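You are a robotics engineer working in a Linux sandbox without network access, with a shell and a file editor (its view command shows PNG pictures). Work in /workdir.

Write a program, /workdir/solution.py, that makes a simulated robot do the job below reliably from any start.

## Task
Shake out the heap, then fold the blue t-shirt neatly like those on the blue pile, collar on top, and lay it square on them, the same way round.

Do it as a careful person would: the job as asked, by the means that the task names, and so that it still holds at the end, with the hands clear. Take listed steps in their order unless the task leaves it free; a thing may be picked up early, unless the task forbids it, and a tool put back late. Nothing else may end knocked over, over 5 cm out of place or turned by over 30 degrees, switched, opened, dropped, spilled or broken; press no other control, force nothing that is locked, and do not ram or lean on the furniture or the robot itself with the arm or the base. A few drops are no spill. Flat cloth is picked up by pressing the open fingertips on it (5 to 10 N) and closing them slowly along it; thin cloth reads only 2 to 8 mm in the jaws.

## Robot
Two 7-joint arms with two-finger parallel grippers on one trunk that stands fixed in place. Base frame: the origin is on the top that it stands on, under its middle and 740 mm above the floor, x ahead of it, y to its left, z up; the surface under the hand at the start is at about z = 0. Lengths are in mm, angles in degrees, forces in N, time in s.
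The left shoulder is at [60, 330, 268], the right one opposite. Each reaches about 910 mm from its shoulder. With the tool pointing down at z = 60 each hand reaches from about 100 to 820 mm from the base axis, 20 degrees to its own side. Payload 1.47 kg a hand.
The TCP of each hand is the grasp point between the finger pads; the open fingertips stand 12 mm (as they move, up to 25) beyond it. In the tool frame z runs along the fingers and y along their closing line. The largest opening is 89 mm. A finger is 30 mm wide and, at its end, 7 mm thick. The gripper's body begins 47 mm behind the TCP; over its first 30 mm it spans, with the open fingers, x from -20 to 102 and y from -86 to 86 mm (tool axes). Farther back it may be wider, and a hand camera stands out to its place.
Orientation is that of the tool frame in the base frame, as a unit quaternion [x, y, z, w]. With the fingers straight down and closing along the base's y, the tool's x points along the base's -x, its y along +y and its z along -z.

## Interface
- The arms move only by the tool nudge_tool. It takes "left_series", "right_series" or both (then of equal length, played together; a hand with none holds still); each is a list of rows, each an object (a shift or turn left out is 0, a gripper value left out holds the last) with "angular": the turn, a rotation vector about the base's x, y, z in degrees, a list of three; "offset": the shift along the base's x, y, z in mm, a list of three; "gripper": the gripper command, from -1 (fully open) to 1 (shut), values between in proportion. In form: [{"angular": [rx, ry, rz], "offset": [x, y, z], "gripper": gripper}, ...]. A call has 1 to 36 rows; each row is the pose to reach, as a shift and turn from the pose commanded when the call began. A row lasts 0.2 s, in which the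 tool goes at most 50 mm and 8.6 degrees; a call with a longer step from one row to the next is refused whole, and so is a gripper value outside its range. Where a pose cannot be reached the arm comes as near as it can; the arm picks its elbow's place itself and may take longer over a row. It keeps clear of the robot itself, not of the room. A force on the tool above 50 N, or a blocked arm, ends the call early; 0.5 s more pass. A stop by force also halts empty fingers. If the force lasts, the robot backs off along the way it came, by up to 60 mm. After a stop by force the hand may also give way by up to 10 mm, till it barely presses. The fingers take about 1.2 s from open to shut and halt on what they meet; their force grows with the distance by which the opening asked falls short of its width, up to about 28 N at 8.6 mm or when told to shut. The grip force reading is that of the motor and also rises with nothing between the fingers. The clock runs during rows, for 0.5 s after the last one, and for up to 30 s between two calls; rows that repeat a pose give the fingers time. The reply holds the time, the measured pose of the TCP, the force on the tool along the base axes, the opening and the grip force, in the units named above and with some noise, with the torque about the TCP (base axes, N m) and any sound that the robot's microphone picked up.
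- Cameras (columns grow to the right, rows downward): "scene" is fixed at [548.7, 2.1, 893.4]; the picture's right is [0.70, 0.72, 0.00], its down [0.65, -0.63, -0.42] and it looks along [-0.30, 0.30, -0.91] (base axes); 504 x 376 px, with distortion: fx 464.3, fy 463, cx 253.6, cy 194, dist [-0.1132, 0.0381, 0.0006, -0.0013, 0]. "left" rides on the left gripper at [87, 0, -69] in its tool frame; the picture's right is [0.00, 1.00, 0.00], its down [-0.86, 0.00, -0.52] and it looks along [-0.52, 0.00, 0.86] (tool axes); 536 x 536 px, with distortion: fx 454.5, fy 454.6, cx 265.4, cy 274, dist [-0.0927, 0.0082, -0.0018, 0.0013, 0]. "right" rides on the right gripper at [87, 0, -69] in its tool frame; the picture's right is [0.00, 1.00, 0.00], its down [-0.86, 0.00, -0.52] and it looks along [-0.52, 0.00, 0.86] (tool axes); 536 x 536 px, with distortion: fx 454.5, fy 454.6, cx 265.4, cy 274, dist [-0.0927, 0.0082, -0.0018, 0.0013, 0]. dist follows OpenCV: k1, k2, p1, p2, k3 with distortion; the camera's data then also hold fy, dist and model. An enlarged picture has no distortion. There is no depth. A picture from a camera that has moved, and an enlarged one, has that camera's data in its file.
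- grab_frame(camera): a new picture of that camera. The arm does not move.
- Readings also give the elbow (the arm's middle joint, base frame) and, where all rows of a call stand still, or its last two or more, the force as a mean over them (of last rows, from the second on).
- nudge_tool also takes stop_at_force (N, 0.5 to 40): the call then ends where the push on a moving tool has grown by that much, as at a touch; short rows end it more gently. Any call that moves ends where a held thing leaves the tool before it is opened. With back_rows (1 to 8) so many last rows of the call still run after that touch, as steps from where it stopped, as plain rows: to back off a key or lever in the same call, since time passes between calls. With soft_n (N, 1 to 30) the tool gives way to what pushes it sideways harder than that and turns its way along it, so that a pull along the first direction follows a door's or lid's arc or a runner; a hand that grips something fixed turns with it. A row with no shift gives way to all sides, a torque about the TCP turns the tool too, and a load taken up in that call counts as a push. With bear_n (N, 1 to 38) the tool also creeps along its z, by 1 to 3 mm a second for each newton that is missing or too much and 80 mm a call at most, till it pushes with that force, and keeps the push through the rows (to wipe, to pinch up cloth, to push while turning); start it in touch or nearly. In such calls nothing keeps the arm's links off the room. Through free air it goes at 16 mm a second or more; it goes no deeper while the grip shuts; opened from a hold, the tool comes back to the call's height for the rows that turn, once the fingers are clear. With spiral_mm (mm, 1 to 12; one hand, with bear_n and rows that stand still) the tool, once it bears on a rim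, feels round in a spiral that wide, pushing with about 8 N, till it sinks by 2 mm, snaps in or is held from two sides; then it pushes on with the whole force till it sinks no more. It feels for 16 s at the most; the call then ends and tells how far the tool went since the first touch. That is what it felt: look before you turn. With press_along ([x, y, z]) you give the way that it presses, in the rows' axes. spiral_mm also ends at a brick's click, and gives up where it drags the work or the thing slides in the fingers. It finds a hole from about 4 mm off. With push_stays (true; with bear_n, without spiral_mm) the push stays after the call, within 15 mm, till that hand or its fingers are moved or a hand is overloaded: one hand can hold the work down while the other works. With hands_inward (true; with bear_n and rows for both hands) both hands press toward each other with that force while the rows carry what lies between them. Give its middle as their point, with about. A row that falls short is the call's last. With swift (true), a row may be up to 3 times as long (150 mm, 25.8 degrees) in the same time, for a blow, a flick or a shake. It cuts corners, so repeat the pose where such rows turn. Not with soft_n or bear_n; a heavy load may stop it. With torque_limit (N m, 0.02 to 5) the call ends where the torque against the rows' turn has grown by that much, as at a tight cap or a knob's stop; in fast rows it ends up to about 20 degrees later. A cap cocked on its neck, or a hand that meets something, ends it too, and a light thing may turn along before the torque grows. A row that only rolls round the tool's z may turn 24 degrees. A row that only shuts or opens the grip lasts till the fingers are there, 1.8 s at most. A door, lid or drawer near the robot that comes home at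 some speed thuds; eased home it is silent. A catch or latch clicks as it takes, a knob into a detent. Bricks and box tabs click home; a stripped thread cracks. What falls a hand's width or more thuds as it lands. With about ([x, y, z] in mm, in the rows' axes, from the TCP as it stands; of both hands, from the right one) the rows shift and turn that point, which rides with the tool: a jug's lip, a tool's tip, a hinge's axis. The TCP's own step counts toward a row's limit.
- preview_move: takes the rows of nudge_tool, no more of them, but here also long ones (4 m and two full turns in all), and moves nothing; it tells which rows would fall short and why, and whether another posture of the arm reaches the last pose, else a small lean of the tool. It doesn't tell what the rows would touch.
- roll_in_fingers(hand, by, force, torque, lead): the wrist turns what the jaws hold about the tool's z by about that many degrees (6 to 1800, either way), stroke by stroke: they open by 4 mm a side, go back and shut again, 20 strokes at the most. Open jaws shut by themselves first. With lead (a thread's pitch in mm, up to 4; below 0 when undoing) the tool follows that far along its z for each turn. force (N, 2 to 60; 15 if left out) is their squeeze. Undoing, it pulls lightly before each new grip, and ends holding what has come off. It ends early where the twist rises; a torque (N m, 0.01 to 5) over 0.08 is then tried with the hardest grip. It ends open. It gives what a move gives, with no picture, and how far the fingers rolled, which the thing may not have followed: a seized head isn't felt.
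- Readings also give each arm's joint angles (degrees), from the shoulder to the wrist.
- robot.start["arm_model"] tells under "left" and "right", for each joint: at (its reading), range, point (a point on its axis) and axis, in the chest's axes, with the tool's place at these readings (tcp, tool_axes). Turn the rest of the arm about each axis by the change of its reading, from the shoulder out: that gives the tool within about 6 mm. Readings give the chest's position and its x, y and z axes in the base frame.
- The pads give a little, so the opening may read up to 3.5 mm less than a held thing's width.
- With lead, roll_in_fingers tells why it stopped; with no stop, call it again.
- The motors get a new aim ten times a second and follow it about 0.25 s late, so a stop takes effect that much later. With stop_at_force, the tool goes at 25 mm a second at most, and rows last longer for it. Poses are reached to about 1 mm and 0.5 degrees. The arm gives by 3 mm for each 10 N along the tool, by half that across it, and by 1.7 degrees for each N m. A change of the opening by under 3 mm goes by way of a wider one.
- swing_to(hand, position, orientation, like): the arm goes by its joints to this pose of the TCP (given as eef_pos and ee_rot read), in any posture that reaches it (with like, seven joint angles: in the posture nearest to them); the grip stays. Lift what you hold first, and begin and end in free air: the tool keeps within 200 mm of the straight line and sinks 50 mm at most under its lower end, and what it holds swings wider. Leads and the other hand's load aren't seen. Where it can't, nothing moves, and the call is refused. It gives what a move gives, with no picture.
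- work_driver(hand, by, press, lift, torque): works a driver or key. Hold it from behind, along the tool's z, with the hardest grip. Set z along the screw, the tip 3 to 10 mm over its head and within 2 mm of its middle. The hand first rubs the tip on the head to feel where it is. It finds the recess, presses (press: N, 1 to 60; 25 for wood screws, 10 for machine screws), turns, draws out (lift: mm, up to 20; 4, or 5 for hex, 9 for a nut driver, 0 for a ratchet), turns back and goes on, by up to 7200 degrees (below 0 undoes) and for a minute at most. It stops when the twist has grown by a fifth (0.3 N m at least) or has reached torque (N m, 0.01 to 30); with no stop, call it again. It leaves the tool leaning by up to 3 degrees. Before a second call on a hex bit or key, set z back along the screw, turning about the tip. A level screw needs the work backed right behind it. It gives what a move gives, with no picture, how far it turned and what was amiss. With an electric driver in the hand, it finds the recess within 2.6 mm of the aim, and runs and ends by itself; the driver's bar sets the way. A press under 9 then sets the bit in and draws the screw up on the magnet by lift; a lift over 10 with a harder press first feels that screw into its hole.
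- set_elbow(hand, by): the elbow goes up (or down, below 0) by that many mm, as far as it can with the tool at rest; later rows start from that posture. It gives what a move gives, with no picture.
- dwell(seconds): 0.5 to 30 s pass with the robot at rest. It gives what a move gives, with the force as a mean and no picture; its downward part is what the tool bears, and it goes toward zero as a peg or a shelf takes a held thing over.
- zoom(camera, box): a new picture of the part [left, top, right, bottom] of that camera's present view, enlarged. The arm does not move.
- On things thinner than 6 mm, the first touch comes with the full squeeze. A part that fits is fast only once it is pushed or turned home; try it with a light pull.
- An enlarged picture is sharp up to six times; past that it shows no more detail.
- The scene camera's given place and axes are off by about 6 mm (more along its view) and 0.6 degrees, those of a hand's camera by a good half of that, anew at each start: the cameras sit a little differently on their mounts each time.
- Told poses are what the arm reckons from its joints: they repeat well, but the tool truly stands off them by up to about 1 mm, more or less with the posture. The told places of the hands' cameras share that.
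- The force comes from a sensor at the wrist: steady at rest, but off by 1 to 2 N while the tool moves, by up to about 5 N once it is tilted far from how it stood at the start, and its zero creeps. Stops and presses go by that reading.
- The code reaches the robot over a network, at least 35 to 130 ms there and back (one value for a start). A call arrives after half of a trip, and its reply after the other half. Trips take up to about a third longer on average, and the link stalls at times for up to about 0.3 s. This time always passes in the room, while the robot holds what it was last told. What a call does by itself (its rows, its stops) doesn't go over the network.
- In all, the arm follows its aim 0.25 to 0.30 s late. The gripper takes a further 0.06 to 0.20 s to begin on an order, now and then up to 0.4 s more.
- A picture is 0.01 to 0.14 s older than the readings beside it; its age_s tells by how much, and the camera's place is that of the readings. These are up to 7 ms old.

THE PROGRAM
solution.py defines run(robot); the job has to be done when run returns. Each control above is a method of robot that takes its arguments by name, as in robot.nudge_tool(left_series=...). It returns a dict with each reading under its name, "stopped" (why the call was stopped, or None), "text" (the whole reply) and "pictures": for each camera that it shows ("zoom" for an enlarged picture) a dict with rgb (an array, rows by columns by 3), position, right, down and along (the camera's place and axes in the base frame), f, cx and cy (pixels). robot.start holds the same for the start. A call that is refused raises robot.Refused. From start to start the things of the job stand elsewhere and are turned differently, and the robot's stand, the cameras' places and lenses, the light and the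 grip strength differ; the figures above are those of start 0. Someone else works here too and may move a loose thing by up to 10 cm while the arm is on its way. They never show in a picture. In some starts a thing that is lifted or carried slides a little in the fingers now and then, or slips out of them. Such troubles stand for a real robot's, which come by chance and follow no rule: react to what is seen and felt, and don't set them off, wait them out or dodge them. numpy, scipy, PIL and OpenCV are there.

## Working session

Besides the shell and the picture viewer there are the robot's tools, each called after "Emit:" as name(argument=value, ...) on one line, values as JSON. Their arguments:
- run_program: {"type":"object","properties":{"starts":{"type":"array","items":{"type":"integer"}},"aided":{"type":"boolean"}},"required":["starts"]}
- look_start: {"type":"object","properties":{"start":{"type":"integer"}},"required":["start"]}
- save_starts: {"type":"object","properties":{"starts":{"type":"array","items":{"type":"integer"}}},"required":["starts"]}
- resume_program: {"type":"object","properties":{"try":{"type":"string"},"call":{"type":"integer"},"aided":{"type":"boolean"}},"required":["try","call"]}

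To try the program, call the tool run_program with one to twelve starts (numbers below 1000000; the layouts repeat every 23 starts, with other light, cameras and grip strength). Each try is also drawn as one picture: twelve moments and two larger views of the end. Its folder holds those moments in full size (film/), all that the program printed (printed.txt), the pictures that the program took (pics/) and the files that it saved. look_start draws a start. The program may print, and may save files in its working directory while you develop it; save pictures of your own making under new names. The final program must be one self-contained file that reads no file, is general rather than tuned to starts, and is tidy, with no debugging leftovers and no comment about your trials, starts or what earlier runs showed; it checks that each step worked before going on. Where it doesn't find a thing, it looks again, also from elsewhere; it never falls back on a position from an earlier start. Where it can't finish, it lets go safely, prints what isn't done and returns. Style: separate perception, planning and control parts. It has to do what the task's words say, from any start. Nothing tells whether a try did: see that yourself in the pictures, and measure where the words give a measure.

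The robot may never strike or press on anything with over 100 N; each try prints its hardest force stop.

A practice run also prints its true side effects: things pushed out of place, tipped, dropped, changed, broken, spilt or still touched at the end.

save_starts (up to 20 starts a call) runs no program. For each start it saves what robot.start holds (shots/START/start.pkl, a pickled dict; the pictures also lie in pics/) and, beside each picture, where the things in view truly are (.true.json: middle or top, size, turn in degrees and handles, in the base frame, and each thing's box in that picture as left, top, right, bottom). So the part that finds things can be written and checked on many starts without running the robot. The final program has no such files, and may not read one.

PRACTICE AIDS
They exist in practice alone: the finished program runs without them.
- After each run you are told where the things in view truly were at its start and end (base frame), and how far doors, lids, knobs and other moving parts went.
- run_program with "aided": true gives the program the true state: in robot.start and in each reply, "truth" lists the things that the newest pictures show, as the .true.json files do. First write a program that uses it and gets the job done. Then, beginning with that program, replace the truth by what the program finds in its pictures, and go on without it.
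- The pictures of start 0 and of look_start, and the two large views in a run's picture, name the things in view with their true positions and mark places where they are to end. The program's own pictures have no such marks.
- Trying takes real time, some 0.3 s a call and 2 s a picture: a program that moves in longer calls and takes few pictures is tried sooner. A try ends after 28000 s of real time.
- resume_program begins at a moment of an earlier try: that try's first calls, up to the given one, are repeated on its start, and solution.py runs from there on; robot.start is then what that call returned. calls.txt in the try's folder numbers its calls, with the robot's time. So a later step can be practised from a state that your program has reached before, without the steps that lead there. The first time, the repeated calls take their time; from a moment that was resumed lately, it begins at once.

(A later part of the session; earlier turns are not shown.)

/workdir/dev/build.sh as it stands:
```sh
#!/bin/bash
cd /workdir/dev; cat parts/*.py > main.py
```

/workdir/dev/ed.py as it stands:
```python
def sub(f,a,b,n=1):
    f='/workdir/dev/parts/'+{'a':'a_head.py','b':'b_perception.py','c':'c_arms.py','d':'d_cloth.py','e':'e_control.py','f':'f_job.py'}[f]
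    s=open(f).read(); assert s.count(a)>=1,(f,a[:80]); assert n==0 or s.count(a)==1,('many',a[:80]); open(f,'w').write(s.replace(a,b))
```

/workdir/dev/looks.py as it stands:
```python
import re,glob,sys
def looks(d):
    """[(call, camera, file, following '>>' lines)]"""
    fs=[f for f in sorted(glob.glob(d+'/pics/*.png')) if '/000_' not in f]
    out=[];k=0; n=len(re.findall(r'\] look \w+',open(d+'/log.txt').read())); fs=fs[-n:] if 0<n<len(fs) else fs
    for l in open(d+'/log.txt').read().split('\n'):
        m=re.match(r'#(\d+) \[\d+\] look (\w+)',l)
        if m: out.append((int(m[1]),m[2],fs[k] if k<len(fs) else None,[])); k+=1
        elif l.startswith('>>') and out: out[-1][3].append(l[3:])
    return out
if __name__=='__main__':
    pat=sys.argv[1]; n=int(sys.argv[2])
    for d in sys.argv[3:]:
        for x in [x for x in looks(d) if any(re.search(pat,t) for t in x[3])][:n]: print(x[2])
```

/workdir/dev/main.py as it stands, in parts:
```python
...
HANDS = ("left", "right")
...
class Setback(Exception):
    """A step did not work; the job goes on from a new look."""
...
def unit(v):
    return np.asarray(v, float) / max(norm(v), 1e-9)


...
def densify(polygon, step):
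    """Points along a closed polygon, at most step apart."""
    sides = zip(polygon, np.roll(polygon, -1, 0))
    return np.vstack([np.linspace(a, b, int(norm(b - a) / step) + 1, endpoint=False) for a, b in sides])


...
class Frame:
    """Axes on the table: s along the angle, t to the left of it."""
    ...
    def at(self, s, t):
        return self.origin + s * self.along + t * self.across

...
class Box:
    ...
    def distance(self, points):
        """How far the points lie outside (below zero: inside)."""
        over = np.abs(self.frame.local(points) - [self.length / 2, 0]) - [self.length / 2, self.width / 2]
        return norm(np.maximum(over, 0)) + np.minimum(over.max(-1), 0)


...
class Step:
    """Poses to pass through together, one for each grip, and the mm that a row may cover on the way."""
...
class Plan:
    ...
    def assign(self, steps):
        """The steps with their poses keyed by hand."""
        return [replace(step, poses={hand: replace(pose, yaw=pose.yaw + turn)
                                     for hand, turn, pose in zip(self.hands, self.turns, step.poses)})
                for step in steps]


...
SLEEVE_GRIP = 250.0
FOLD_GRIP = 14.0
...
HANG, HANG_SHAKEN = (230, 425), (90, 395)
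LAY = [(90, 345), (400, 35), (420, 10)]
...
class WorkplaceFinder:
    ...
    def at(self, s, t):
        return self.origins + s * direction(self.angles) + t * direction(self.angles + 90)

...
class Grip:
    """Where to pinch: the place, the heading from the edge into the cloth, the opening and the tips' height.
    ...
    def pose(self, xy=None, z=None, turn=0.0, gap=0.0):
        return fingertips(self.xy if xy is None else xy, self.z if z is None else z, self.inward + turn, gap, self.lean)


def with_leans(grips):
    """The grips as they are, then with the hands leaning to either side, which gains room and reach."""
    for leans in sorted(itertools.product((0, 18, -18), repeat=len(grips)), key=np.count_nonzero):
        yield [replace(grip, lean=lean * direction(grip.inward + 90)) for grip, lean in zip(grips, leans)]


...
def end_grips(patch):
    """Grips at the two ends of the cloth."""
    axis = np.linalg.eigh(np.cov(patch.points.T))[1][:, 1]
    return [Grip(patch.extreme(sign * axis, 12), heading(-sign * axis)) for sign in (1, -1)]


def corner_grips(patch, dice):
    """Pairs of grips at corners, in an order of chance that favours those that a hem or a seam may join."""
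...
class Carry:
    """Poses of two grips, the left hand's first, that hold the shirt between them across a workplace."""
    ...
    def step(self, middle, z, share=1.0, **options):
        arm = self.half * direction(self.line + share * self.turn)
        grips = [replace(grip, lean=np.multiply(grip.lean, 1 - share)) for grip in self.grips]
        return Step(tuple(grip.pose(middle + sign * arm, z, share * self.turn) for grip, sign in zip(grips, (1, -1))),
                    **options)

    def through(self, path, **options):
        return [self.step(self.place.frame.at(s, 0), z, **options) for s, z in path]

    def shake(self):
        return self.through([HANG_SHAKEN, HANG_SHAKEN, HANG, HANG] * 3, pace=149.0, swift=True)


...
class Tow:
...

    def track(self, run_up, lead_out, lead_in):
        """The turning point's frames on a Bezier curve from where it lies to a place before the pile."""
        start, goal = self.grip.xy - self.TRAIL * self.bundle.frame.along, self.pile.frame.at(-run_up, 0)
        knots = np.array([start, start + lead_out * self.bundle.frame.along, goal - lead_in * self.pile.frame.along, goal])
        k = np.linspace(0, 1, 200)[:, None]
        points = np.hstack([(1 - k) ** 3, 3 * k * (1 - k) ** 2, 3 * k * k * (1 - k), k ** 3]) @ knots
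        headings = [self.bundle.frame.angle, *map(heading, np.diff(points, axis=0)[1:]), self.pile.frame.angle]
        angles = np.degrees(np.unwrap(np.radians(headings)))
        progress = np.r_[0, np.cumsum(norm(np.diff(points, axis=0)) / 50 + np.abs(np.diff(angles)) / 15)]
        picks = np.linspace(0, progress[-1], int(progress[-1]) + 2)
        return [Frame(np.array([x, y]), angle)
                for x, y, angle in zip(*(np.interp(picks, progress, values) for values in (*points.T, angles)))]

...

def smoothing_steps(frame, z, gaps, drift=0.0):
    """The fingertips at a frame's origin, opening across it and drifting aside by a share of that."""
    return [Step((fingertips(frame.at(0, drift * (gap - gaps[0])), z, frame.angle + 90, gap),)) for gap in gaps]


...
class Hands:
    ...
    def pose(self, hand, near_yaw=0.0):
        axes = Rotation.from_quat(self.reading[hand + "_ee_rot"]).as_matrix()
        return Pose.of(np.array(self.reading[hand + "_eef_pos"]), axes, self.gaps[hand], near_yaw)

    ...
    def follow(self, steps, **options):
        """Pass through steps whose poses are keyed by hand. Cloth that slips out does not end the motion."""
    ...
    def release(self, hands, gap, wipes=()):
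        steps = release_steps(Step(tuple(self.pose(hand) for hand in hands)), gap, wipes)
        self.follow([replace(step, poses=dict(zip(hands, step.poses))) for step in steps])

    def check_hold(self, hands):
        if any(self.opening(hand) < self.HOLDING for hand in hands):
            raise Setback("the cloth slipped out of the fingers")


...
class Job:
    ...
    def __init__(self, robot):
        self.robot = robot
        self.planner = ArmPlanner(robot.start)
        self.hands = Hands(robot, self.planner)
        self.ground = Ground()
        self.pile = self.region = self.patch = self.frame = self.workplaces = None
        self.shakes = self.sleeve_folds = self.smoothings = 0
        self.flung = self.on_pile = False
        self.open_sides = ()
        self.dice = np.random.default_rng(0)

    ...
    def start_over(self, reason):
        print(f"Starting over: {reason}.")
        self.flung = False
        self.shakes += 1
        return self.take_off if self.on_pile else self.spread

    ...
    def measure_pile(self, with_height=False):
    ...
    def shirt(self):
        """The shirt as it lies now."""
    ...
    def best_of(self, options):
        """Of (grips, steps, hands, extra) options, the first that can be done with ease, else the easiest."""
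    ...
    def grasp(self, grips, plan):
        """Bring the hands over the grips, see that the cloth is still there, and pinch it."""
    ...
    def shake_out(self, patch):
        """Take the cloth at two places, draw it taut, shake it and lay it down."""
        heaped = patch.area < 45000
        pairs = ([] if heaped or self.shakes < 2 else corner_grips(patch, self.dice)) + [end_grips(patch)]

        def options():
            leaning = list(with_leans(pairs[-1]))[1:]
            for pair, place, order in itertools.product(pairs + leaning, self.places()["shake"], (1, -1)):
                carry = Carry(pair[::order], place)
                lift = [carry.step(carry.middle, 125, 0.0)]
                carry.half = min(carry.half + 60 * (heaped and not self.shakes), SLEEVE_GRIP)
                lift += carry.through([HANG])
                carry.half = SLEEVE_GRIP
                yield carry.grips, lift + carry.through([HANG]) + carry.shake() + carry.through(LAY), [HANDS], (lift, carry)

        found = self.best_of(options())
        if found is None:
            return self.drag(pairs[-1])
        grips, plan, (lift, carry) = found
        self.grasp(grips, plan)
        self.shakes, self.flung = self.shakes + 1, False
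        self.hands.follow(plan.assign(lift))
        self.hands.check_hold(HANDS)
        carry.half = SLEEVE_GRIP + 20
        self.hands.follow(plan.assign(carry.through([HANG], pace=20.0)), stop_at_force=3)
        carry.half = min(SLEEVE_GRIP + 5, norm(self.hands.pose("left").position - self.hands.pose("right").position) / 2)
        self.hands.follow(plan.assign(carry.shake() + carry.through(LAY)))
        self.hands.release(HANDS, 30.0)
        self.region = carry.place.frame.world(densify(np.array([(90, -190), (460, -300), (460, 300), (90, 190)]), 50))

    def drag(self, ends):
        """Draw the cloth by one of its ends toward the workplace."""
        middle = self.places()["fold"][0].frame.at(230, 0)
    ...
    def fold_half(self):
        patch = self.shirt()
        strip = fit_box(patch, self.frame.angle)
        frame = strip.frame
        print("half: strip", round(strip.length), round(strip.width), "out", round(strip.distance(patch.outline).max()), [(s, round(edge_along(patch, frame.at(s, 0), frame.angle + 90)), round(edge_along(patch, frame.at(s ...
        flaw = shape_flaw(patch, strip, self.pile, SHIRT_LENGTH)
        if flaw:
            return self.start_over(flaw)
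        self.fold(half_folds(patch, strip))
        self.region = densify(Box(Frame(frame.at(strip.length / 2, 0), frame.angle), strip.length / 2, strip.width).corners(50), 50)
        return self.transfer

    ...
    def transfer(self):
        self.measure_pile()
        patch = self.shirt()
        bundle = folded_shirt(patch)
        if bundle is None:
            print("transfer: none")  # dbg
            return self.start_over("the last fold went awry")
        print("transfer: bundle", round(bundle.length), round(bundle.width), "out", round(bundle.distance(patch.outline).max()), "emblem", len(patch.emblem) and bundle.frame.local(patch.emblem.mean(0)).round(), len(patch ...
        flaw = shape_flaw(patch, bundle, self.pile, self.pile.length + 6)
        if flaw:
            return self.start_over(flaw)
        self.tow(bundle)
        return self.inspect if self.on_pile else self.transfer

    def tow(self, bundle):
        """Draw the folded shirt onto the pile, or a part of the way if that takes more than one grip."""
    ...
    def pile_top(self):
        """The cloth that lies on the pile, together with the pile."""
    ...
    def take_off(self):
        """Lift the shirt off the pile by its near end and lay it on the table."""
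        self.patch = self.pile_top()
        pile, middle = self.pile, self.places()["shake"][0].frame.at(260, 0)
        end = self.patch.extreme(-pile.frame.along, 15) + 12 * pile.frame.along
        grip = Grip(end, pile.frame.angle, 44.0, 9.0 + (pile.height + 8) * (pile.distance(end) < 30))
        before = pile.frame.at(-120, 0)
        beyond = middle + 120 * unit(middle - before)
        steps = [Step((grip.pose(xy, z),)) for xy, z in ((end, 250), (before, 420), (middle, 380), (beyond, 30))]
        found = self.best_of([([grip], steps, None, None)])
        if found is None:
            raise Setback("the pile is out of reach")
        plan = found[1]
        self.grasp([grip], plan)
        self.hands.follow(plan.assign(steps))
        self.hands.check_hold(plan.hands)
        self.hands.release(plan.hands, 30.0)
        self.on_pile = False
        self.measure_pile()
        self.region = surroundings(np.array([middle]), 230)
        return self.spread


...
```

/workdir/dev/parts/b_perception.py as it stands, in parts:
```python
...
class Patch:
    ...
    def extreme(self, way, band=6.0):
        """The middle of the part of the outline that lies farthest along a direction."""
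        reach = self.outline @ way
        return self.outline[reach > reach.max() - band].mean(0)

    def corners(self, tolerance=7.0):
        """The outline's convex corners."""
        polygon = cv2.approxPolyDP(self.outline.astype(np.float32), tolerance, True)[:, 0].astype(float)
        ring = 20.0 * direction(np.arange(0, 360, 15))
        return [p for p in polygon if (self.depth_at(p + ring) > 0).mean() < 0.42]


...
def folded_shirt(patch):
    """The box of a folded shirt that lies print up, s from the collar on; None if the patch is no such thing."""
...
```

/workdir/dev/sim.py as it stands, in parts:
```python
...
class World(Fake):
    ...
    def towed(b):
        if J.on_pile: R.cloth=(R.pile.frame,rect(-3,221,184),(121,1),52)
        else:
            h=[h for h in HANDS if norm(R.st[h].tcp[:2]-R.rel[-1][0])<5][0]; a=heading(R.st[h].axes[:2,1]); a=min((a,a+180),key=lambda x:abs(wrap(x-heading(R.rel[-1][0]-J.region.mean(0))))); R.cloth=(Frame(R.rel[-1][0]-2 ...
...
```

```bash
cd /workdir/dev; cat > /tmp/e2.py <<'EOF'
from ed import sub
sub('f','''        heaped = patch.area < 45000
        pairs = ([] if heaped or self.shakes < 2 else corner_grips(patch, self.dice)) + [end_grips(patch)]

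        def options():
            leaning = list(with_leans(pairs[-1]))[1:]
            for pair, place, order in itertools.product(pairs + leaning, self.places()["shake"], (1, -1)):
                carry = Carry(pair[::order], place)
                lift = [carry.step(carry.middle, 125, 0.0)]
                carry.half = min(carry.half + 60 * (heaped and not self.shakes), SLEEVE_GRIP)
                lift += carry.through([HANG])
                carry.half = SLEEVE_GRIP
                yield carry.grips, lift + carry.through([HANG]) + carry.shake() + carry.through(LAY), [HANDS], (lift, carry)
''','''        heaped, again = patch.area < 45000, self.shakes > 0
        pairs = ([] if heaped or self.shakes < 2 else corner_grips(patch, self.dice)) + [end_grips(patch)]
        places = self.places()["shake"] + self.places()["fold"] * again

        def options():
            leaning = list(with_leans(pairs[-1]))[1:]
            for pair, place, order in itertools.product(pairs + leaning, places, (1, -1)):
                carry = Carry(pair[::order], place)
                lift = [carry.step(carry.middle, 125, 0.0)]
                carry.half += np.clip(185 - carry.half, 0, 60) * (heaped and not again)
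                lift += carry.through([HANG])
                narrow = carry.through(LAY + [HANG]) * again
                carry.half = SLEEVE_GRIP
                wide = carry.through([HANG]) + carry.shake() + carry.through(LAY)
                yield carry.grips, lift + narrow + wide, [HANDS], (lift, carry)
''')
sub('f','''        """Lift the shirt off the pile by its near end and lay it on the table."""
        self.patch = self.pile_top()
        pile, middle = self.pile, self.places()["shake"][0].frame.at(260, 0)
        end = self.patch.extreme(-pile.frame.along, 15) + 12 * pile.frame.along
        grip = Grip(end, pile.frame.angle, 44.0, 9.0 + (pile.height + 8) * (pile.distance(end) < 30))
        before = pile.frame.at(-120, 0)
        beyond = middle + 120 * unit(middle - before)
        steps = [Step((grip.pose(xy, z),)) for xy, z in ((end, 250), (before, 420), (middle, 380), (beyond, 30))]
        found = self.best_of([([grip], steps, None, None)])
        if found is None:
            raise Setback("the pile is out of reach")
        plan = found[1]
        self.grasp([grip], plan)
''','''        """Draw the shirt off the pile by its near end and lay it on the table."""
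        self.patch = self.pile_top()
        middle = self.places()["shake"][0].frame.at(260, 0)
        found = self.best_of(([grip], steps, None, steps) for grip, steps in ways_off_pile(self.patch, self.pile, middle))
        if found is None:
            raise Setback("the pile is out of reach")
        grips, plan, steps = found
        self.grasp(grips, plan)
''')
sub('d','''def smoothing_steps(''','''def ways_off_pile(patch, pile, goal):
    """A grip at the near end of the cloth on the pile, with steps that bring it to a goal; the highest way first."""
    end, before = patch.extreme(-pile.frame.along, 15) + 12 * pile.frame.along, pile.frame.at(-150, 0)
    grip = Grip(end, pile.frame.angle, 44.0, 9.0 + (pile.height + 8) * (pile.distance(end) < 30))
    for top, beyond in itertools.product((400, 280, 160), (120, 0)):
        path = (end, 0.6 * top), (before, top), (goal, top), (goal + beyond * unit(goal - before), 30)
        yield grip, [Step((grip.pose(xy, z),)) for xy, z in path]


def smoothing_steps(''')
# tow slip at the pile
sub('f','''        self.measure_pile()
        patch = self.shirt()
        bundle = folded_shirt(patch)
''','''        if self.on_pile:
            self.patch = self.pile_top()
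            return self.tow(self.towed)
        self.measure_pile()
        patch = self.shirt()
        bundle = folded_shirt(patch)
''')
sub('f','''        if flaw:
            return self.start_over(flaw)
        self.tow(bundle)
        return self.inspect if self.on_pile else self.transfer
''','''        return self.start_over(flaw) if flaw else self.tow(bundle)
''')
sub('f','''        self.grasp(grips, plan)
        self.hands.follow(plan.assign(steps[:-1]))
        self.hands.check_hold(plan.hands)
        self.hands.follow(plan.assign(steps[-1:]), stop_at_force=2.5)
        end = steps[-1].poses[0]
        ahead = Frame(end.position[:2], end.yaw - 90)
        self.hands.release(plan.hands, 35.0)
        self.region = densify(replace(bundle, frame=Frame(ahead.at(FOLD_GRIP - bundle.length, 0), ahead.angle)).corners(50), 50)
        self.on_pile, self.smoothings = whole is not None, 0
''','''        self.grasp(grips, plan)
        try:
            self.hands.follow(plan.assign(steps[:-1]))
            self.hands.check_hold(plan.hands)
            self.hands.follow(plan.assign(steps[-1:]), stop_at_force=2.5)
        finally:
            end = self.hands.pose(plan.hands[0])
            self.towed = tow.bundle_at(end.position[:2], end.yaw - plan.turns[0])
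            self.region = densify(self.towed.corners(50), 50)
            self.on_pile, self.smoothings = self.pile.distance(end.position[:2]) < 25, 0
        self.hands.release(plan.hands, 35.0)
        return self.inspect if whole else self.transfer
''')
sub('f','''self.pile = self.region = self.patch = self.frame = self.workplaces = None''','''self.pile = self.region = self.patch = self.frame = self.workplaces = self.towed = None''')
sub('d','''    def track(self, run_up''','''    def bundle_at(self, xy, yaw):
        """Where the shirt lies when the hand that draws it is at a place."""
        ahead = Frame(xy, yaw - 90)
        return replace(self.bundle, frame=Frame(ahead.at(FOLD_GRIP - self.bundle.length, 0), ahead.angle))

    def track(self, run_up''')
EOF
PYTHONPATH=. python3 /tmp/e2.py && ./build.sh && (python3 sim.py 1 0 1 2 3 4 5 6 7 8 9 10 11 > /tmp/s1.txt & python3 sim.py 1 12 13 14 15 16 17 18 19 20 21 22 > /tmp/s2.txt; wait; cat /tmp/s1.txt /tmp/s2.txt | cut -c1-260)
```

```text
L0 s1 True 28s t207 min7 survey spread SHAKEd spread [none] [4] FLING spread OVER spread FLING spread sleeves sleeves side side half transfer inspect
L1 s1 True 30s t209 min6 survey spread SHAKEd spread [none] [5] FLING spread OVER spread FLING spread sleeves sleeves side side half transfer inspect
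L2 s1 True 24s t210 min6 survey spread SHAKEd spread [none] FLING spread OVER spread FLING spread sleeves sleeves side side half transfer inspect
L3 s1 True 32s t197 min-14 survey spread [none] spread SHAKEd spread FLING spread sleeves sleeves side [none] side half transfer inspect
L4 s1 True 24s t211 min7 survey spread SHAKEd spread [none] FLING spread OVER spread FLING spread sleeves sleeves side side half transfer inspect
L5 s1 True 35s t244 min6 survey spread [none] spread SHAKEd spread [none] FLING spread OVER spread FLING spread sleeves sleeves side side half transfer inspect
L6 s1 True 20s t210 min6 survey spread SHAKEd spread [none] FLING spread OVER spread FLING spread sleeves sleeves side side half transfer inspect
L7 s1 True 21s t213 min9 survey spread SHAKEd spread [none] FLING spread OVER spread FLING spread sleeves sleeves side side half transfer inspect
L8 s1 True 23s t215 min9 survey spread SHAKEd spread [none] FLING spread OVER spread FLING spread sleeves sleeves side side half transfer inspect
L9 s1 True 25s t209 min6 survey spread SHAKEd spread [none] FLING spread OVER spread FLING spread sleeves sleeves side side half transfer inspect
L10 s1 True 23s t209 min6 survey spread SHAKEd spread [none] FLING spread OVER spread FLING spread sleeves sleeves side side half transfer inspect
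L11 s1 True 26s t211 min6 survey spread SHAKEd spread [none] FLING spread OVER spread FLING spread sleeves sleeves side side half transfer inspect
L12 s1 True 23s t215 min9 survey spread SHAKEd spread [none] FLING spread OVER spread FLING spread sleeves sleeves side side half transfer inspect
L13 s1 True 24s t210 min6 survey spread SHAKEd spread [none] FLING spread OVER spread FLING spread sleeves sleeves side side half transfer inspect
L14 s1 True 21s t208 min6 survey spread SHAKEd spread [none] FLING spread OVER spread FLING spread sleeves sleeves side side half transfer inspect
L15 s1 True 22s t214 min9 survey spread SHAKEd spread [none] FLING spread OVER spread FLING spread sleeves sleeves side side half transfer inspect
L16 s1 True 24s t209 min6 survey spread SHAKEd spread [none] FLING spread OVER spread FLING spread sleeves sleeves side side half transfer inspect
L17 s1 True 31s t218 min6 survey spread [none] spread SHAKEd spread [none] FLING spread OVER spread FLING spread sleeves sleeves side side half transfer inspect
L18 s1 True 21s t214 min9 survey spread SHAKEd spread [none] FLING spread OVER spread FLING spread sleeves sleeves side side half transfer inspect
L19 s1 True 22s t205 min6 survey spread SHAKEd spread [none] FLING spread OVER spread FLING spread sleeves sleeves side side half transfer inspect
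L20 s1 True 21s t217 min7 survey spread SHAKEd spread [none] FLING spread OVER spread FLING spread sleeves sleeves side side half transfer inspect
L21 s1 True 19s t211 min6 survey spread SHAKEd spread [none] FLING spread OVER spread FLING spread sleeves sleeves side side half transfer inspect
L22 s1 True 28s t207 min6 survey spread SHAKEd spread [none] FLING spread OVER spread FLING spread sleeves sleeves side side half transfer inspect
```

```bash
cd /workdir/runs; for r in 040 041 042 043; do echo -n "$r: "; for d in ${r}_*; do s=${d#*start}; s=${s%%_*}; echo -n "$((s%23)) "; done; echo; done; cat ../dev/rep.py; cat ../dev/truth.py
```

```text
040: 9 
041: 9 
042: 9 
043: 3 5 7 10 13 14 16 17 18 19 21 22 
"""rep.py RUN: short text report + view/a.png with spread, strip, bundle, end for each start"""
import sys,glob,re; sys.path.insert(0,'/workdir/dev')
from looks import looks
import cv2,numpy as np,geo
ds=sorted(glob.glob(f'/workdir/runs/{sys.argv[1]}_start*')); cols=[]; S=int(sys.argv[2]) if len(sys.argv)>2 else 250
pats=sys.argv[3].split(',') if len(sys.argv)>3 else ['flat','half:','transfer:','inspect']
for d in ds:
    T=open(d+'/log.txt').read(); out=[]
    for l in T.split('\n'):
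        if l.startswith('variant'): out.append(l)
        if 'Error' in l or 'REFUSED' in l: out.append(l[:120])
        if not l.startswith('>>'): continue
        l=l[3:].strip()
        if l.startswith('spread'): out.append('S'+l.split()[2])
        elif l.startswith('plan'): m=int(l.split()[-1]); out+=[f'[{m}]'] if -999<m<5 else []
        elif l.startswith('flat?'): out.append('flat '+re.sub(r'\s+',' ',re.search(r'length (.*) Frame',l)[1].replace('misfit ','').replace('sleeves ','')))
        elif l.startswith('half'): w=eval(l[l.index('['):]); out.append('strip '+' '.join(l.split()[2:4])+' '+'/'.join(str(a+b) for s,a,b in w))
        elif l.startswith('transfer'): out.append(re.sub(r'\s+',' ',l[10:]))
        elif l.startswith('pinch'): out+=['p'+'/'.join(re.findall(r'[\d.]+',l))] if min(map(float,re.findall(r'[\d.]+',l)))<2.1 else []
        elif not l.startswith(('table','pile [','places','cuff','grips','side:','folded','contact')): out.append(l[:150])
    P=set(re.findall(r'   P \(\[(\d+)\.0, (-?\d+)',T)); P=np.array(list(P),float)
    tz=re.findall(r"'top_z': ([\d.]+)",T); t=re.findall(r' t=([\d.]+)',T)
    print(d[-4:],f'L{int(d.split("start")[-1])%23}',' | '.join(out),'| top',tz[-1:] ,'t',t[-1:],'PILE MOVED' if len(P) and np.ptp(P,axis=0).max()>6 else '')
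    L=looks(d); r=[]
    for pat in pats:
        k=-2 if pat.endswith('2') else -1; pat=pat.rstrip('2')
        x=[x for x in L if any(pat in t for t in x[3])]
        if len(x)<-k: x=[]
        if not x: r.append(np.zeros((S,S,3),np.uint8)); continue
        im=geo.load(x[k][2])['rgb']
        hsv=cv2.cvtColor(im,cv2.COLOR_RGB2HSV); m=((hsv[...,0]>90)&(hsv[...,0]<115)&(hsv[...,1]>90)).astype(np.uint8)
        n,lab,st,c=cv2.connectedComponentsWithStats(m); i=1+np.argmax(st[1:,4]); cx,cy=st[i,0]+st[i,2]/2,st[i,1]+st[i,3]/2; h=int(max(st[i,2:4])/2+12)
        r.append(cv2.resize(cv2.getRectSubPix(im,(2*h,2*h),(cx,cy)),(S,S),interpolation=cv2.INTER_AREA)[:,:,::-1])
    c=np.vstack(r); cv2.putText(c,d[-4:],(3,14),0,0.5,(0,0,255),1,cv2.LINE_AA); cols.append(c)
while len(cols)%6: cols.append(np.zeros_like(cols[0]))
cv2.imwrite('/workdir/view/a.png',np.vstack([np.hstack(cols[i:i+6]) for i in range(0,len(cols),6)]))
import sys,glob,re,numpy as np
for r in sys.argv[1:]:
  for d in sorted(glob.glob(f'/workdir/runs/{r}*')):
    T=open(d+'/log.txt').read(); out=[]
    P=re.findall(r'   P (.*)',T); 
    if not P: continue
    c,yaw=eval(P[-1]); a=np.radians(yaw-90); A=np.array([[np.cos(a),np.sin(a)],[-np.sin(a),np.cos(a)]])
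    Ts=[eval(x) for x in re.findall(r'   T (.*)',T)]
    for t in Ts[-3:]:
        if 'corners' not in t: continue
        q=np.array(t['corners'])[:,:2]; out.append(f"{sorted(np.round([np.linalg.norm(q[0]-q[1]),np.linalg.norm(q[1]-q[2])]).astype(int).tolist())} top {t['top_z']:.0f}")
    t=Ts[-1]; q=(np.array(t['corners'])[:,:2]-c[:2])@A.T
    print(d[-4:],' | '.join(out),'corners',q.round().astype(int).tolist(),'pile moved',np.round(np.linalg.norm(np.array(eval(P[0])[0])-c)))
print(t)
```

Emit:
run_program(starts=[2461,2462,2463,2464,2465,2467,2469,2470,2472,2473,2476,2481], aided=true)

```text
start 2461: the program ran to its end; ended at 229 s after 123 calls; force stops 0; side effects: none; picture: runs/044_start2461/film.png
truly, at the start (base frame, mm): blue t-shirt middle [545.0, 201.0, 36.0], its own corners (two of the hem, then the upper outer ends) [[483.0, 250.0, 2.0], [547.0, 214.0, 2.0], [526.0, 99.0, 1.0], [553.0, 300.0, 1.0]], the middle of its top edge [603.0, 140.0, 5.0], 19% lying open; folded blue t-shirt middle [307.0, 450.0, 31.0], turned -130.0 degrees; folded blue t-shirt middle [320.0, 446.0, 10.0], turned -133.0 degrees
truly, at the end (base frame, mm): blue t-shirt middle [297.0, 457.0, 55.0], its own corners (two of the hem, then the upper outer ends) [[354.0, 413.0, 45.0], [352.0, 411.0, 45.0], [266.0, 420.0, 68.0], [367.0, 469.0, 62.0]], the middle of its top edge [391.0, 378.0, 43.0], 27% lying open; folded blue t-shirt middle [306.0, 450.0, 31.0], turned -130.0 degrees; folded blue t-shirt middle [320.0, 446.0, 10.0], turned -133.0 degrees

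start 2462: the program ran to its end; ended at 220 s after 117 calls; force stops 0; side effects: none; picture: runs/044_start2462/film.png
truly, at the start (base frame, mm): blue t-shirt middle [487.0, 148.0, 36.0], its own corners (two of the hem, then the upper outer ends) [[427.0, 199.0, 2.0], [489.0, 161.0, 2.0], [464.0, 47.0, 1.0], [498.0, 247.0, 1.0]], the middle of its top edge [542.0, 86.0, 5.0], 19% lying open; folded blue t-shirt middle [359.0, 472.0, 31.0], turned -127.0 degrees; folded blue t-shirt middle [374.0, 471.0, 10.0], turned -130.0 degrees
truly, at the end (base frame, mm): blue t-shirt middle [347.0, 485.0, 55.0], its own corners (two of the hem, then the upper outer ends) [[424.0, 446.0, 50.0], [415.0, 407.0, 50.0], [312.0, 451.0, 51.0], [392.0, 507.0, 51.0]], the middle of its top edge [446.0, 422.0, 43.0], 27% lying open; folded blue t-shirt middle [359.0, 472.0, 31.0], turned -127.0 degrees; folded blue t-shirt middle [374.0, 471.0, 10.0], turned -130.0 degrees

start 2463: the program ran to its end; ended at 410 s after 213 calls; force stops 0; side effects: none; picture: runs/044_start2463/film.png
truly, at the start (base frame, mm): blue t-shirt middle [531.0, 228.0, 36.0], its own corners (two of the hem, then the upper outer ends) [[475.0, 283.0, 2.0], [534.0, 240.0, 2.0], [501.0, 129.0, 1.0], [550.0, 325.0, 1.0]], the middle of its top edge [582.0, 161.0, 5.0], 19% lying open; folded blue t-shirt middle [404.0, 491.0, 31.0], turned -135.0 degrees; folded blue t-shirt middle [413.0, 486.0, 10.0], turned -137.0 degrees
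truly, at the end (base frame, mm): blue t-shirt middle [379.0, 87.0, 6.0], its own corners (two of the hem, then the upper outer ends) [[618.0, 12.0, 2.0], [453.0, -156.0, 5.0], [195.0, 108.0, 14.0], [378.0, 249.0, 1.0]], the middle of its top edge [250.0, 228.0, 13.0], 80% lying open

start 2464: the program ran to its end; ended at 554 s after 215 calls; force stops 0; side effects: tee pile was pushed out of place; picture: runs/044_start2464/film.png
truly, at the start (base frame, mm): blue t-shirt middle [367.0, -375.0, 36.0], its own corners (two of the hem, then the upper outer ends) [[415.0, -312.0, 2.0], [380.0, -376.0, 2.0], [265.0, -356.0, 1.0], [466.0, -382.0, 1.0]], the middle of its top edge [307.0, -433.0, 5.0], 20% lying open; folded blue t-shirt middle [623.0, -216.0, 31.0], turned 125.0 degrees; folded blue t-shirt middle [615.0, -221.0, 10.0], turned 122.0 degrees
truly, at the end (base frame, mm): blue t-shirt middle [237.0, -298.0, 7.0], its own corners (two of the hem, then the upper outer ends) [[417.0, -390.0, 3.0], [251.0, -566.0, 5.0], [333.0, -260.0, 12.0], [244.0, -109.0, 5.0]], the middle of its top edge [100.0, -156.0, 27.0], 57% lying open

start 2465: the program ran to its end; ended at 230 s after 118 calls; force stops 0; side effects: none; picture: runs/044_start2465/film.png
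truly, at the start (base frame, mm): blue t-shirt middle [592.0, 284.0, 36.0], its own corners (two of the hem, then the upper outer ends) [[526.0, 328.0, 2.0], [592.0, 297.0, 2.0], [580.0, 181.0, 1.0], [592.0, 384.0, 1.0]], the middle of its top edge [654.0, 229.0, 5.0], 20% lying open; folded blue t-shirt middle [416.0, 526.0, 31.0], turned -128.0 degrees; folded blue t-shirt middle [431.0, 524.0, 10.0], turned -131.0 degrees
truly, at the end (base frame, mm): blue t-shirt middle [406.0, 536.0, 56.0], its own corners (two of the hem, then the upper outer ends) [[486.0, 508.0, 50.0], [447.0, 462.0, 52.0], [394.0, 478.0, 66.0], [409.0, 528.0, 56.0]], the middle of its top edge [490.0, 465.0, 43.0], 27% lying open; folded blue t-shirt middle [404.0, 536.0, 31.0], turned -129.0 degrees; folded blue t-shirt middle [428.0, 526.0, 10.0], turned -131.0 degrees

start 2467: the program ran to its end; ended at 228 s after 118 calls; force stops 0; side effects: none; picture: runs/044_start2467/film.png
truly, at the start (base frame, mm): blue t-shirt middle [457.0, 147.0, 36.0], its own corners (two of the hem, then the upper outer ends) [[404.0, 206.0, 2.0], [461.0, 160.0, 2.0], [421.0, 50.0, 1.0], [482.0, 244.0, 1.0]], the middle of its top edge [503.0, 78.0, 5.0], 19% lying open; folded blue t-shirt middle [359.0, 484.0, 31.0], turned -138.0 degrees; folded blue t-shirt middle [367.0, 478.0, 10.0], turned -140.0 degrees
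truly, at the end (base frame, mm): blue t-shirt middle [355.0, 487.0, 56.0], its own corners (two of the hem, then the upper outer ends) [[434.0, 446.0, 47.0], [416.0, 428.0, 45.0], [343.0, 436.0, 72.0], [386.0, 447.0, 53.0]], the middle of its top edge [430.0, 409.0, 43.0], 25% lying open; folded blue t-shirt middle [359.0, 484.0, 31.0], turned -138.0 degrees; folded blue t-shirt middle [367.0, 478.0, 10.0], turned -140.0 degrees

start 2469: the program ran to its end; ended at 446 s after 227 calls; force stops 0; side effects: none; picture: runs/044_start2469/film.png
truly, at the start (base frame, mm): blue t-shirt middle [472.0, 147.0, 36.0], its own corners (two of the hem, then the upper outer ends) [[415.0, 202.0, 2.0], [475.0, 160.0, 2.0], [444.0, 47.0, 1.0], [489.0, 245.0, 1.0]], the middle of its top edge [524.0, 82.0, 5.0], 20% lying open; folded blue t-shirt middle [289.0, 431.0, 31.0], turned -135.0 degrees; folded blue t-shirt middle [298.0, 426.0, 10.0], turned -137.0 degrees
truly, at the end (base frame, mm): blue t-shirt middle [421.0, 24.0, 6.0], its own corners (two of the hem, then the upper outer ends) [[543.0, 67.0, 6.0], [368.0, -171.0, 7.0], [234.0, 25.0, 1.0], [447.0, 189.0, 14.0]], the middle of its top edge [316.0, 174.0, 2.0], 71% lying open

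start 2470: the program ran to its end; ended at 227 s after 118 calls; force stops 0; side effects: none; picture: runs/044_start2470/film.png
truly, at the start (base frame, mm): blue t-shirt middle [601.0, 273.0, 36.0], its own corners (two of the hem, then the upper outer ends) [[550.0, 333.0, 2.0], [605.0, 286.0, 2.0], [562.0, 177.0, 1.0], [628.0, 369.0, 1.0]], the middle of its top edge [646.0, 203.0, 5.0], 19% lying open; folded blue t-shirt middle [369.0, 480.0, 31.0], turned -142.0 degrees; folded blue t-shirt middle [373.0, 470.0, 10.0], turned -145.0 degrees
truly, at the end (base frame, mm): blue t-shirt middle [361.0, 502.0, 55.0], its own corners (two of the hem, then the upper outer ends) [[389.0, 455.0, 56.0], [380.0, 438.0, 53.0], [349.0, 445.0, 69.0], [382.0, 478.0, 66.0]], the middle of its top edge [437.0, 412.0, 43.0], 28% lying open; folded blue t-shirt middle [369.0, 480.0, 31.0], turned -142.0 degrees; folded blue t-shirt middle [373.0, 470.0, 10.0], turned -145.0 degrees

start 2472: the program ran to its end; ended at 218 s after 114 calls; force stops 0; side effects: none; picture: runs/044_start2472/film.png
truly, at the start (base frame, mm): blue t-shirt middle [589.0, 242.0, 36.0], its own corners (two of the hem, then the upper outer ends) [[522.0, 285.0, 2.0], [589.0, 255.0, 2.0], [580.0, 139.0, 1.0], [587.0, 342.0, 1.0]], the middle of its top edge [652.0, 187.0, 5.0], 19% lying open; folded blue t-shirt middle [414.0, 518.0, 31.0], turned -127.0 degrees; folded blue t-shirt middle [430.0, 518.0, 10.0], turned -129.0 degrees
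truly, at the end (base frame, mm): blue t-shirt middle [411.0, 525.0, 56.0], its own corners (two of the hem, then the upper outer ends) [[478.0, 475.0, 56.0], [476.0, 461.0, 51.0], [348.0, 473.0, 57.0], [468.0, 519.0, 52.0]], the middle of its top edge [497.0, 461.0, 46.0], 26% lying open; folded blue t-shirt middle [414.0, 518.0, 31.0], turned -126.0 degrees; folded blue t-shirt middle [430.0, 518.0, 10.0], turned -129.0 degrees

start 2473: the program ran to its end; ended at 460 s after 225 calls; force stops 0; side effects: none; picture: runs/044_start2473/film.png
truly, at the start (base frame, mm): blue t-shirt middle [491.0, 157.0, 36.0], its own corners (two of the hem, then the upper outer ends) [[427.0, 202.0, 2.0], [492.0, 170.0, 2.0], [478.0, 54.0, 1.0], [494.0, 257.0, 1.0]], the middle of its top edge [552.0, 100.0, 5.0], 20% lying open; folded blue t-shirt middle [294.0, 425.0, 31.0], turned -135.0 degrees; folded blue t-shirt middle [303.0, 420.0, 10.0], turned -137.0 degrees
truly, at the end (base frame, mm): blue t-shirt middle [295.0, 437.0, 56.0], its own corners (two of the hem, then the upper outer ends) [[359.0, 392.0, 50.0], [333.0, 372.0, 48.0], [306.0, 382.0, 67.0], [295.0, 448.0, 51.0]], the middle of its top edge [382.0, 360.0, 43.0], 25% lying open; folded blue t-shirt middle [294.0, 425.0, 31.0], turned -135.0 degrees; folded blue t-shirt middle [303.0, 420.0, 10.0], turned -137.0 degrees

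start 2476: the program ran to its end; ended at 593 s after 281 calls; force stops 0; side effects: none; picture: runs/044_start2476/film.png
truly, at the start (base frame, mm): blue t-shirt middle [519.0, 161.0, 36.0], its own corners (two of the hem, then the upper outer ends) [[486.0, 233.0, 2.0], [526.0, 172.0, 2.0], [455.0, 79.0, 1.0], [571.0, 246.0, 1.0]], the middle of its top edge [543.0, 81.0, 5.0], 19% lying open; folded blue t-shirt middle [315.0, 431.0, 31.0], turned -139.0 degrees; folded blue t-shirt middle [321.0, 423.0, 10.0], turned -142.0 degrees
truly, at the end (base frame, mm): blue t-shirt middle [379.0, 79.0, 10.0], its own corners (two of the hem, then the upper outer ends) [[576.0, -47.0, 2.0], [467.0, -99.0, 7.0], [235.0, 135.0, 52.0], [364.0, 157.0, 1.0]], the middle of its top edge [278.0, 247.0, 6.0], 69% lying open

start 2481: the program ran to its end; ended at 432 s after 215 calls; force stops 0; side effects: none; picture: runs/044_start2481/film.png
truly, at the start (base frame, mm): blue t-shirt middle [497.0, 143.0, 36.0], its own corners (two of the hem, then the upper outer ends) [[451.0, 208.0, 2.0], [502.0, 156.0, 2.0], [450.0, 51.0, 1.0], [532.0, 237.0, 1.0]], the middle of its top edge [535.0, 69.0, 5.0], 19% lying open; folded blue t-shirt middle [309.0, 423.0, 31.0], turned -144.0 degrees; folded blue t-shirt middle [313.0, 414.0, 10.0], turned -146.0 degrees
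truly, at the end (base frame, mm): blue t-shirt middle [366.0, 45.0, 7.0], its own corners (two of the hem, then the upper outer ends) [[457.0, -175.0, 2.0], [584.0, -55.0, 2.0], [344.0, 201.0, 20.0], [236.0, 81.0, 5.0]], the middle of its top edge [258.0, 217.0, 10.0], 72% lying open
```

```bash
cd /workdir/dev; python3 rep.py 044 250 half:,transfer:,inspect | cut -c1-1100
```

```text
2461 L0 S29 | p1.4/3.2 | S90 | S143 | flat 444 3.3 | sleeves [[90.0, 182.0], [112.0, -224.0]] | sleeves [] | strip 443 179 190/183/179/173/165 | p1.1/2.5 | bundle 230 190 out 10 emblem [125. -3.] 6624 | inspect: box 225 185 2.5 s -7.0 4.0 t -11.0 9.0 emblem [126.   4.] 6651 slack 4 skew -1 | inspect: box 225 185 2.5 s -7.0 4.0 t -11.0 9.0 emblem [126.   4.] 6640 slack 4 skew -1 | inspect: box 225 185 2.5 s -7.0 4.0 t -11.0 9.0 emblem [126.   4.] 6651 slack 4 skew -1 | top ['77.0'] t ['227.3'] 
2462 L1 S28 | p1.9/3.5 | S99 | S141 | flat 431 2.3 | sleeves [[113.0, -230.0]] | sleeves [] | strip 442 187 181/183/186/187/181 | p0.0/6.1 | bundle 224 199 out 2 emblem [128. -16.] 5924 | inspect: box 221 193 4.5 s 1.0 8.0 t -7.0 15.0 emblem [136.  -5.] 5378 slack 3 skew 0 | top ['84.0'] t ['220.3'] 
2463 L2 S28 | S98 | S146 | flat 430 1.3 | sleeves [[104.0, 217.0], [106.0, -228.0]] | sleeves [] | strip 432 175 166/167/171/174/177 | Starting over: a piece of it sticks out. | S74 | [-81] | S110 | S122 | S112 | flat 411 10.7 | S116 | flat 416 9.4 | S118 | flat 424 7.0 | S118 | flat 434 5.1 | S119 | flat 428 5.8 | S119 | flat 418 5.5 | Not done: the shirt does not lie neatly folded on the pile. | top ['34.0'] t ['410.3'] 
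2464 L3 S28 | [-30] | [-30] | [-54] | [-50] | [-10] | [-15] | S32 | S94 | [-18] | S134 | flat 426 2.5 | sleeves [] | [-89] | [-97] | [-108] | [-83] | [-6] | [-6] | [-6] | strip 425 162 156/151/177/161/161 | Starting over: its width is not that of the pile. | S67 | [-27] | [-83] | [-22] | [-92] | [-27] | [-86] | [-85] | [-42] | [-91] | [-27] | [-87] | [-17] | [-80] | [-52] | [-18] | [-77] | [-84] | [-72] | [-80] | [-29] | [-82] | [-58] | [-84] | [-11] | [-94] | [-42] | [-99] | [-8] | [-97] | [-62] | [-56] | [-78] | [-86] | [-29] | [-105] | [-58] | [-83] | [-83] | [-29] | [-80] | [-58] | [-85] | [-11] | [-115] | [-42] | [-103] | [-8] | [-97] | [-73] | [-76] | [-78] | [-11] | [-102] | [-42] | [-101] | [-8] | [-89] | [-53] | [-54] | [-81] | S66 | [-24] | [-16] | [-3] | [-54] | [-80] | [-51] | [-22] | [-34] | [-44] | [-21] | [-29] | [-78] | [-16] | [-89] | [-3] | [-80] | [-49] | [-80] | [-29] | [-82] | [-58] | [-83] | [-11] | [-96] | [-42] | [-100] | [-7] | [-95] | [-60] | [-57] | [-76] | [-49] | [-87] | [-29] | [-106] | [-58] | [-82] | [-49] | [-81] | [-29] | [-78] | [-58] | [-82] | [-11
2465 L4 S29 | S99 | S149 | flat 435 1.7 | sleeves [[115.0, 222.0], [110.0, -229.0]] | sleeves [] | strip 442 188 180/181/186/189/185 | bundle 232 191 out 6 emblem [122. -4.] 7360 | inspect: box 222 188 0.0 s 5.0 10.0 t -8.0 6.0 emblem [131.  -3.] 6073 slack 11 skew -3 | inspect: box 222 188 0.0 s 5.0 10.0 t -8.0 6.0 emblem [131.  -3.] 6059 slack 12 skew -3 | inspect: box 222 189 0.0 s 5.0 10.0 t -8.0 6.0 emblem [131.  -3.] 6075 slack 11 skew -3 | top ['83.0'] t ['228.7'] PILE MOVED
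2467 L6 S28 | S95 | S142 | flat 435 3.4 | sleeves [[118.0, 193.0], [106.0, -225.0]] | sleeves [] | strip 438 174 179/176/173/170/164 | bundle 227 181 out 6 emblem [125. -0.] 7064 | inspect: box 216 183 2.5 s -1.0 2.0 t -9.0 15.0 emblem [129.   5.] 6104 slack 6 skew 5 | inspect: box 216 183 2.5 s -1.0 2.0 t -9.0 15.0 emblem [129.   5.] 6104 slack 6 skew 5 | inspect: box 216 183 2.5 s -1.0 2.0 t -9.0 15.0 emblem [129.   5.] 6102 slack 6 skew 5 | top ['81.0'] t ['226.9'] 
2469 L8 S27 | p1.6/4.3 | S92 | S140 | flat 437 2.3 | sleeves [] | strip 437 169 171/168/168/166/162 | Starting over: its width is not that of the pile. | S72 | [-92] | S112 | [-73] | [-73] | [-81] | [-81] | [-45] | [-45] | [-99] | [-99] | [-91] | [-91] | [-100] | [-100] | [-114] | [-114] | [-95] | [-95] | [-60] | [-60] | S109 | flat 407 8.5 | [-100] | [-102] | [-97] | [-97] | [-92] | [-92] | [-105] | [-118] | [-112] | S112 | flat 409 4.9 | S111 | S122 | [-109] | [-8] | [-116] | S100 | [-126] | p0.0/3.1 | S36 | [-10] | [-80] | S106 | [4] | S109 | flat 347 9.4 | [3] | Not done: the shirt does not lie neatly folded on the pile. | top ['20.0'] t ['446.1'] 
2470 L9 S28 | S101 | S142 | flat 436 2.4 | sleeves [[108.0, -224.0]] | sleeves [] | strip 437 181 184/180/181/177/172 | p2.0/4.8 | bundle 239 196 out 3 emblem [123. -7.] 7108 | inspect: box 229 191 1.0 s 4.0 19.0 t -15.0 -1.0 emblem [131. -12.] 6901 slack 6 skew 0 | inspect: box 229 191 1.0 s 4.0 19.0 t -15.0 -1.0 emblem [131. -12.] 6910 slack 5 skew 0 | inspect: box 229 191 1.0 s 4.0 19.0 t -15.0 -1.0 emblem [131. -12.] 6898 slack 6 skew 0 | top ['80.0'] t ['226.2'] 
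2472 L11 S27 | S100 | S140 | flat 437 3.2 | sleeves [[104.0, 210.0], [105.0, -220.0]] | sleeves [] | strip 433 178 186/181/177/170/164 | bundle 221 190 out 4 emblem [126. -12.] 6236 | inspect: box 212 187 -0.5 s -0.0 -4.0 t -4.0 10.0 emblem [127.  -9.] 5319 slack 2 skew -6 | top ['80.0'] t ['218.3'] 
2473 L12 S28 | S30 | S34 | p0.0/2.8 | Setback: stopped in row 4 (left hand): the held thing left the tool; the commanded pose is now the measured one | S37 | S98 | [-106] | S113 | [-48] | [-48] | [-65] | [-65] | [-13] | [-13] | [-55] | [-55] | [-80] | [-80] | [-61] | [-61] | [-52] | [-52] | [-90] | [-90] | [-44] | [-44] | S117 | flat 402 15.3 | [-22] | [-23] | [-50] | [-50] | [-27] | [-27] | [-39] | [-39] | [-46] | [-46] | [-30] | [-30] | [-44] | [-44] | [-85] | [-85] | [-18] | [-18] | [-15] | [-15] | [-15] | [-15] | p2.0/3.5 | S132 | flat 406 5.9 | S143 | flat 435 1.9 | sleeves [[89.0, 194.0], [108.0, -222.0]] | sleeves [] | strip 437 176 175/173/173/176/171 | bundle 235 183 out 2 emblem [124. -3.] 6292 | inspect: box 223 181 2.0 s -9.0 6.0 t -9.0 -3.0 emblem [126.  -7.] 5204 slack 18 skew -4 | inspect: box 223 181 2.0 s -9.0 6.0 t -9.0 -3.0 emblem [126.  -7.] 5202 slack 18 skew -4 | Not done: the shirt does not lie neatly folded on the pile. | top ['88.0'] t ['458.9'] 
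2476 L15 S28 | S97 | S148 | p2.7/0.9 | Setback: stopped in row 11 (left hand): the held thing left the tool; the commanded pose is now the measured one | S30 | [-77] | [-26] | [-86] | [-26] | [-98] | [-26] | [-100] | [-26] | [-56] | [-26] | [-68] | [-26] | [-103] | [-7] | [-103] | [-7] | [-56] | [-46] | [-68] | [-46] | [-134] | [-7] | [-137] | [-7] | [-86] | [-7] | [-94] | [-7] | [-77] | [-46] | [-86] | [-46] | [-56] | [-46] | [-57] | [-46] | p3.6/1.2 | S57 | S60 | flat 227 41.0 | S61 | flat 234 39.9 | S62 | flat 239 39.3 | S63 | flat 246 38.0 | S63 | flat 244 38.8 | S64 | flat 248 38.0 | S65 | flat 251 35.5 | S67 | [-108] | S65 | [-81] | [-81] | [-116] | S76 | S74 | S96 | flat 396 17.7 | Not done: the shirt does not lie neatly folded on the pile. | top ['57.0'] t ['593.0'] 
2481 L20 S28 | S95 | [4] | S132 | flat 431 6.2 | S127 | flat 423 6.3 | S126 | flat 421 6.0 | S124 | flat 425 6.8 | S128 | flat 422 5.1 | [4] | S128 | flat 425 5.3 | [4] | S132 | flat 429 3.5 | sleeves [] | strip 433 169 172/170/167/166/167 | Starting over: its width is not that of the pile. | S72 | p1.6/4.5 | S110 | [-84] | [-83] | [-89] | [-89] | [-63] | [-63] | [-98] | [-99] | [-100] | [-100] | [-106] | [-106] | [-109] | [-109] | [-103] | [-103] | [-71] | [-71] | S104 | flat 408 10.1 | [-103] | [-96] | [-112] | [-101] | [-103] | [-96] | S106 | flat 413 7.8 | [-99] | [-93] | [-95] | [-93] | [-81] | [-81] | [-101] | [-98] | [-83] | Not done: the shirt does not lie neatly folded on the pile. | top ['42.0'] t ['431.5'] 
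```

```bash
cd /workdir/dev; cat seq.py; cat looks.py; python3 seq.py 200 044_start2463 044_start2469 044_start2481 2>&1 | tail -3
```

```text
"""seq.py size run.. : crops of all the looks that were followed by a report"""
import sys,glob,re; sys.path.insert(0,'/workdir/dev')
from looks import looks
import cv2,numpy as np
S=int(sys.argv[1]); out=[]
for r in sys.argv[2:]:
  for d in sorted(glob.glob(f'/workdir/runs/{r}*')):
    for x in looks(d):
        tag=[t.split()[0] for t in x[3] if re.match(r'\s*(spread|sleeves|side:|half:|transfer:|inspect|look:)',t)]
        if not tag or not x[2]: continue
        im=cv2.imread(x[2]); hsv=cv2.cvtColor(im,cv2.COLOR_BGR2HSV); m=((hsv[...,0]>90)&(hsv[...,0]<115)&(hsv[...,1]>90)).astype(np.uint8)
        if m.sum()<50: continue
        k,lab,st,c=cv2.connectedComponentsWithStats(m); i=1+np.argmax(st[1:,4]); cx,cy=st[i,0]+st[i,2]/2,st[i,1]+st[i,3]/2; h=int(max(st[i,2:4])/2+14)
        y=cv2.resize(cv2.getRectSubPix(im,(2*h,2*h),(cx,cy)),(S,S),interpolation=cv2.INTER_AREA); cv2.putText(y,f'{d[-4:]} #{x[0]} {tag[-1]}',(3,14),0,.45,(0,0,255),1,cv2.LINE_AA); out.append(y)
w=min(1500//S,len(out))
while len(out)%w: out.append(out[0]*0)
cv2.imwrite('/workdir/view/a.png',np.vstack([np.hstack(out[i:i+w]) for i in range(0,len(out),w)]))
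import re,glob,sys
def looks(d):
    """[(call, camera, file, following '>>' lines)]"""
    fs=[f for f in sorted(glob.glob(d+'/pics/*.png')) if '/000_' not in f]
    out=[];k=0; n=len(re.findall(r'\] look \w+',open(d+'/log.txt').read())); fs=fs[-n:] if 0<n<len(fs) else fs
    for l in open(d+'/log.txt').read().split('\n'):
        m=re.match(r'#(\d+) \[\d+\] look (\w+)',l)
        if m: out.append((int(m[1]),m[2],fs[k] if k<len(fs) else None,[])); k+=1
        elif l.startswith('>>') and out: out[-1][3].append(l[3:])
    return out
if __name__=='__main__':
    pat=sys.argv[1]; n=int(sys.argv[2])
    for d in sys.argv[3:]:
        for x in [x for x in looks(d) if any(re.search(pat,t) for t in x[3])][:n]: print(x[2])
```

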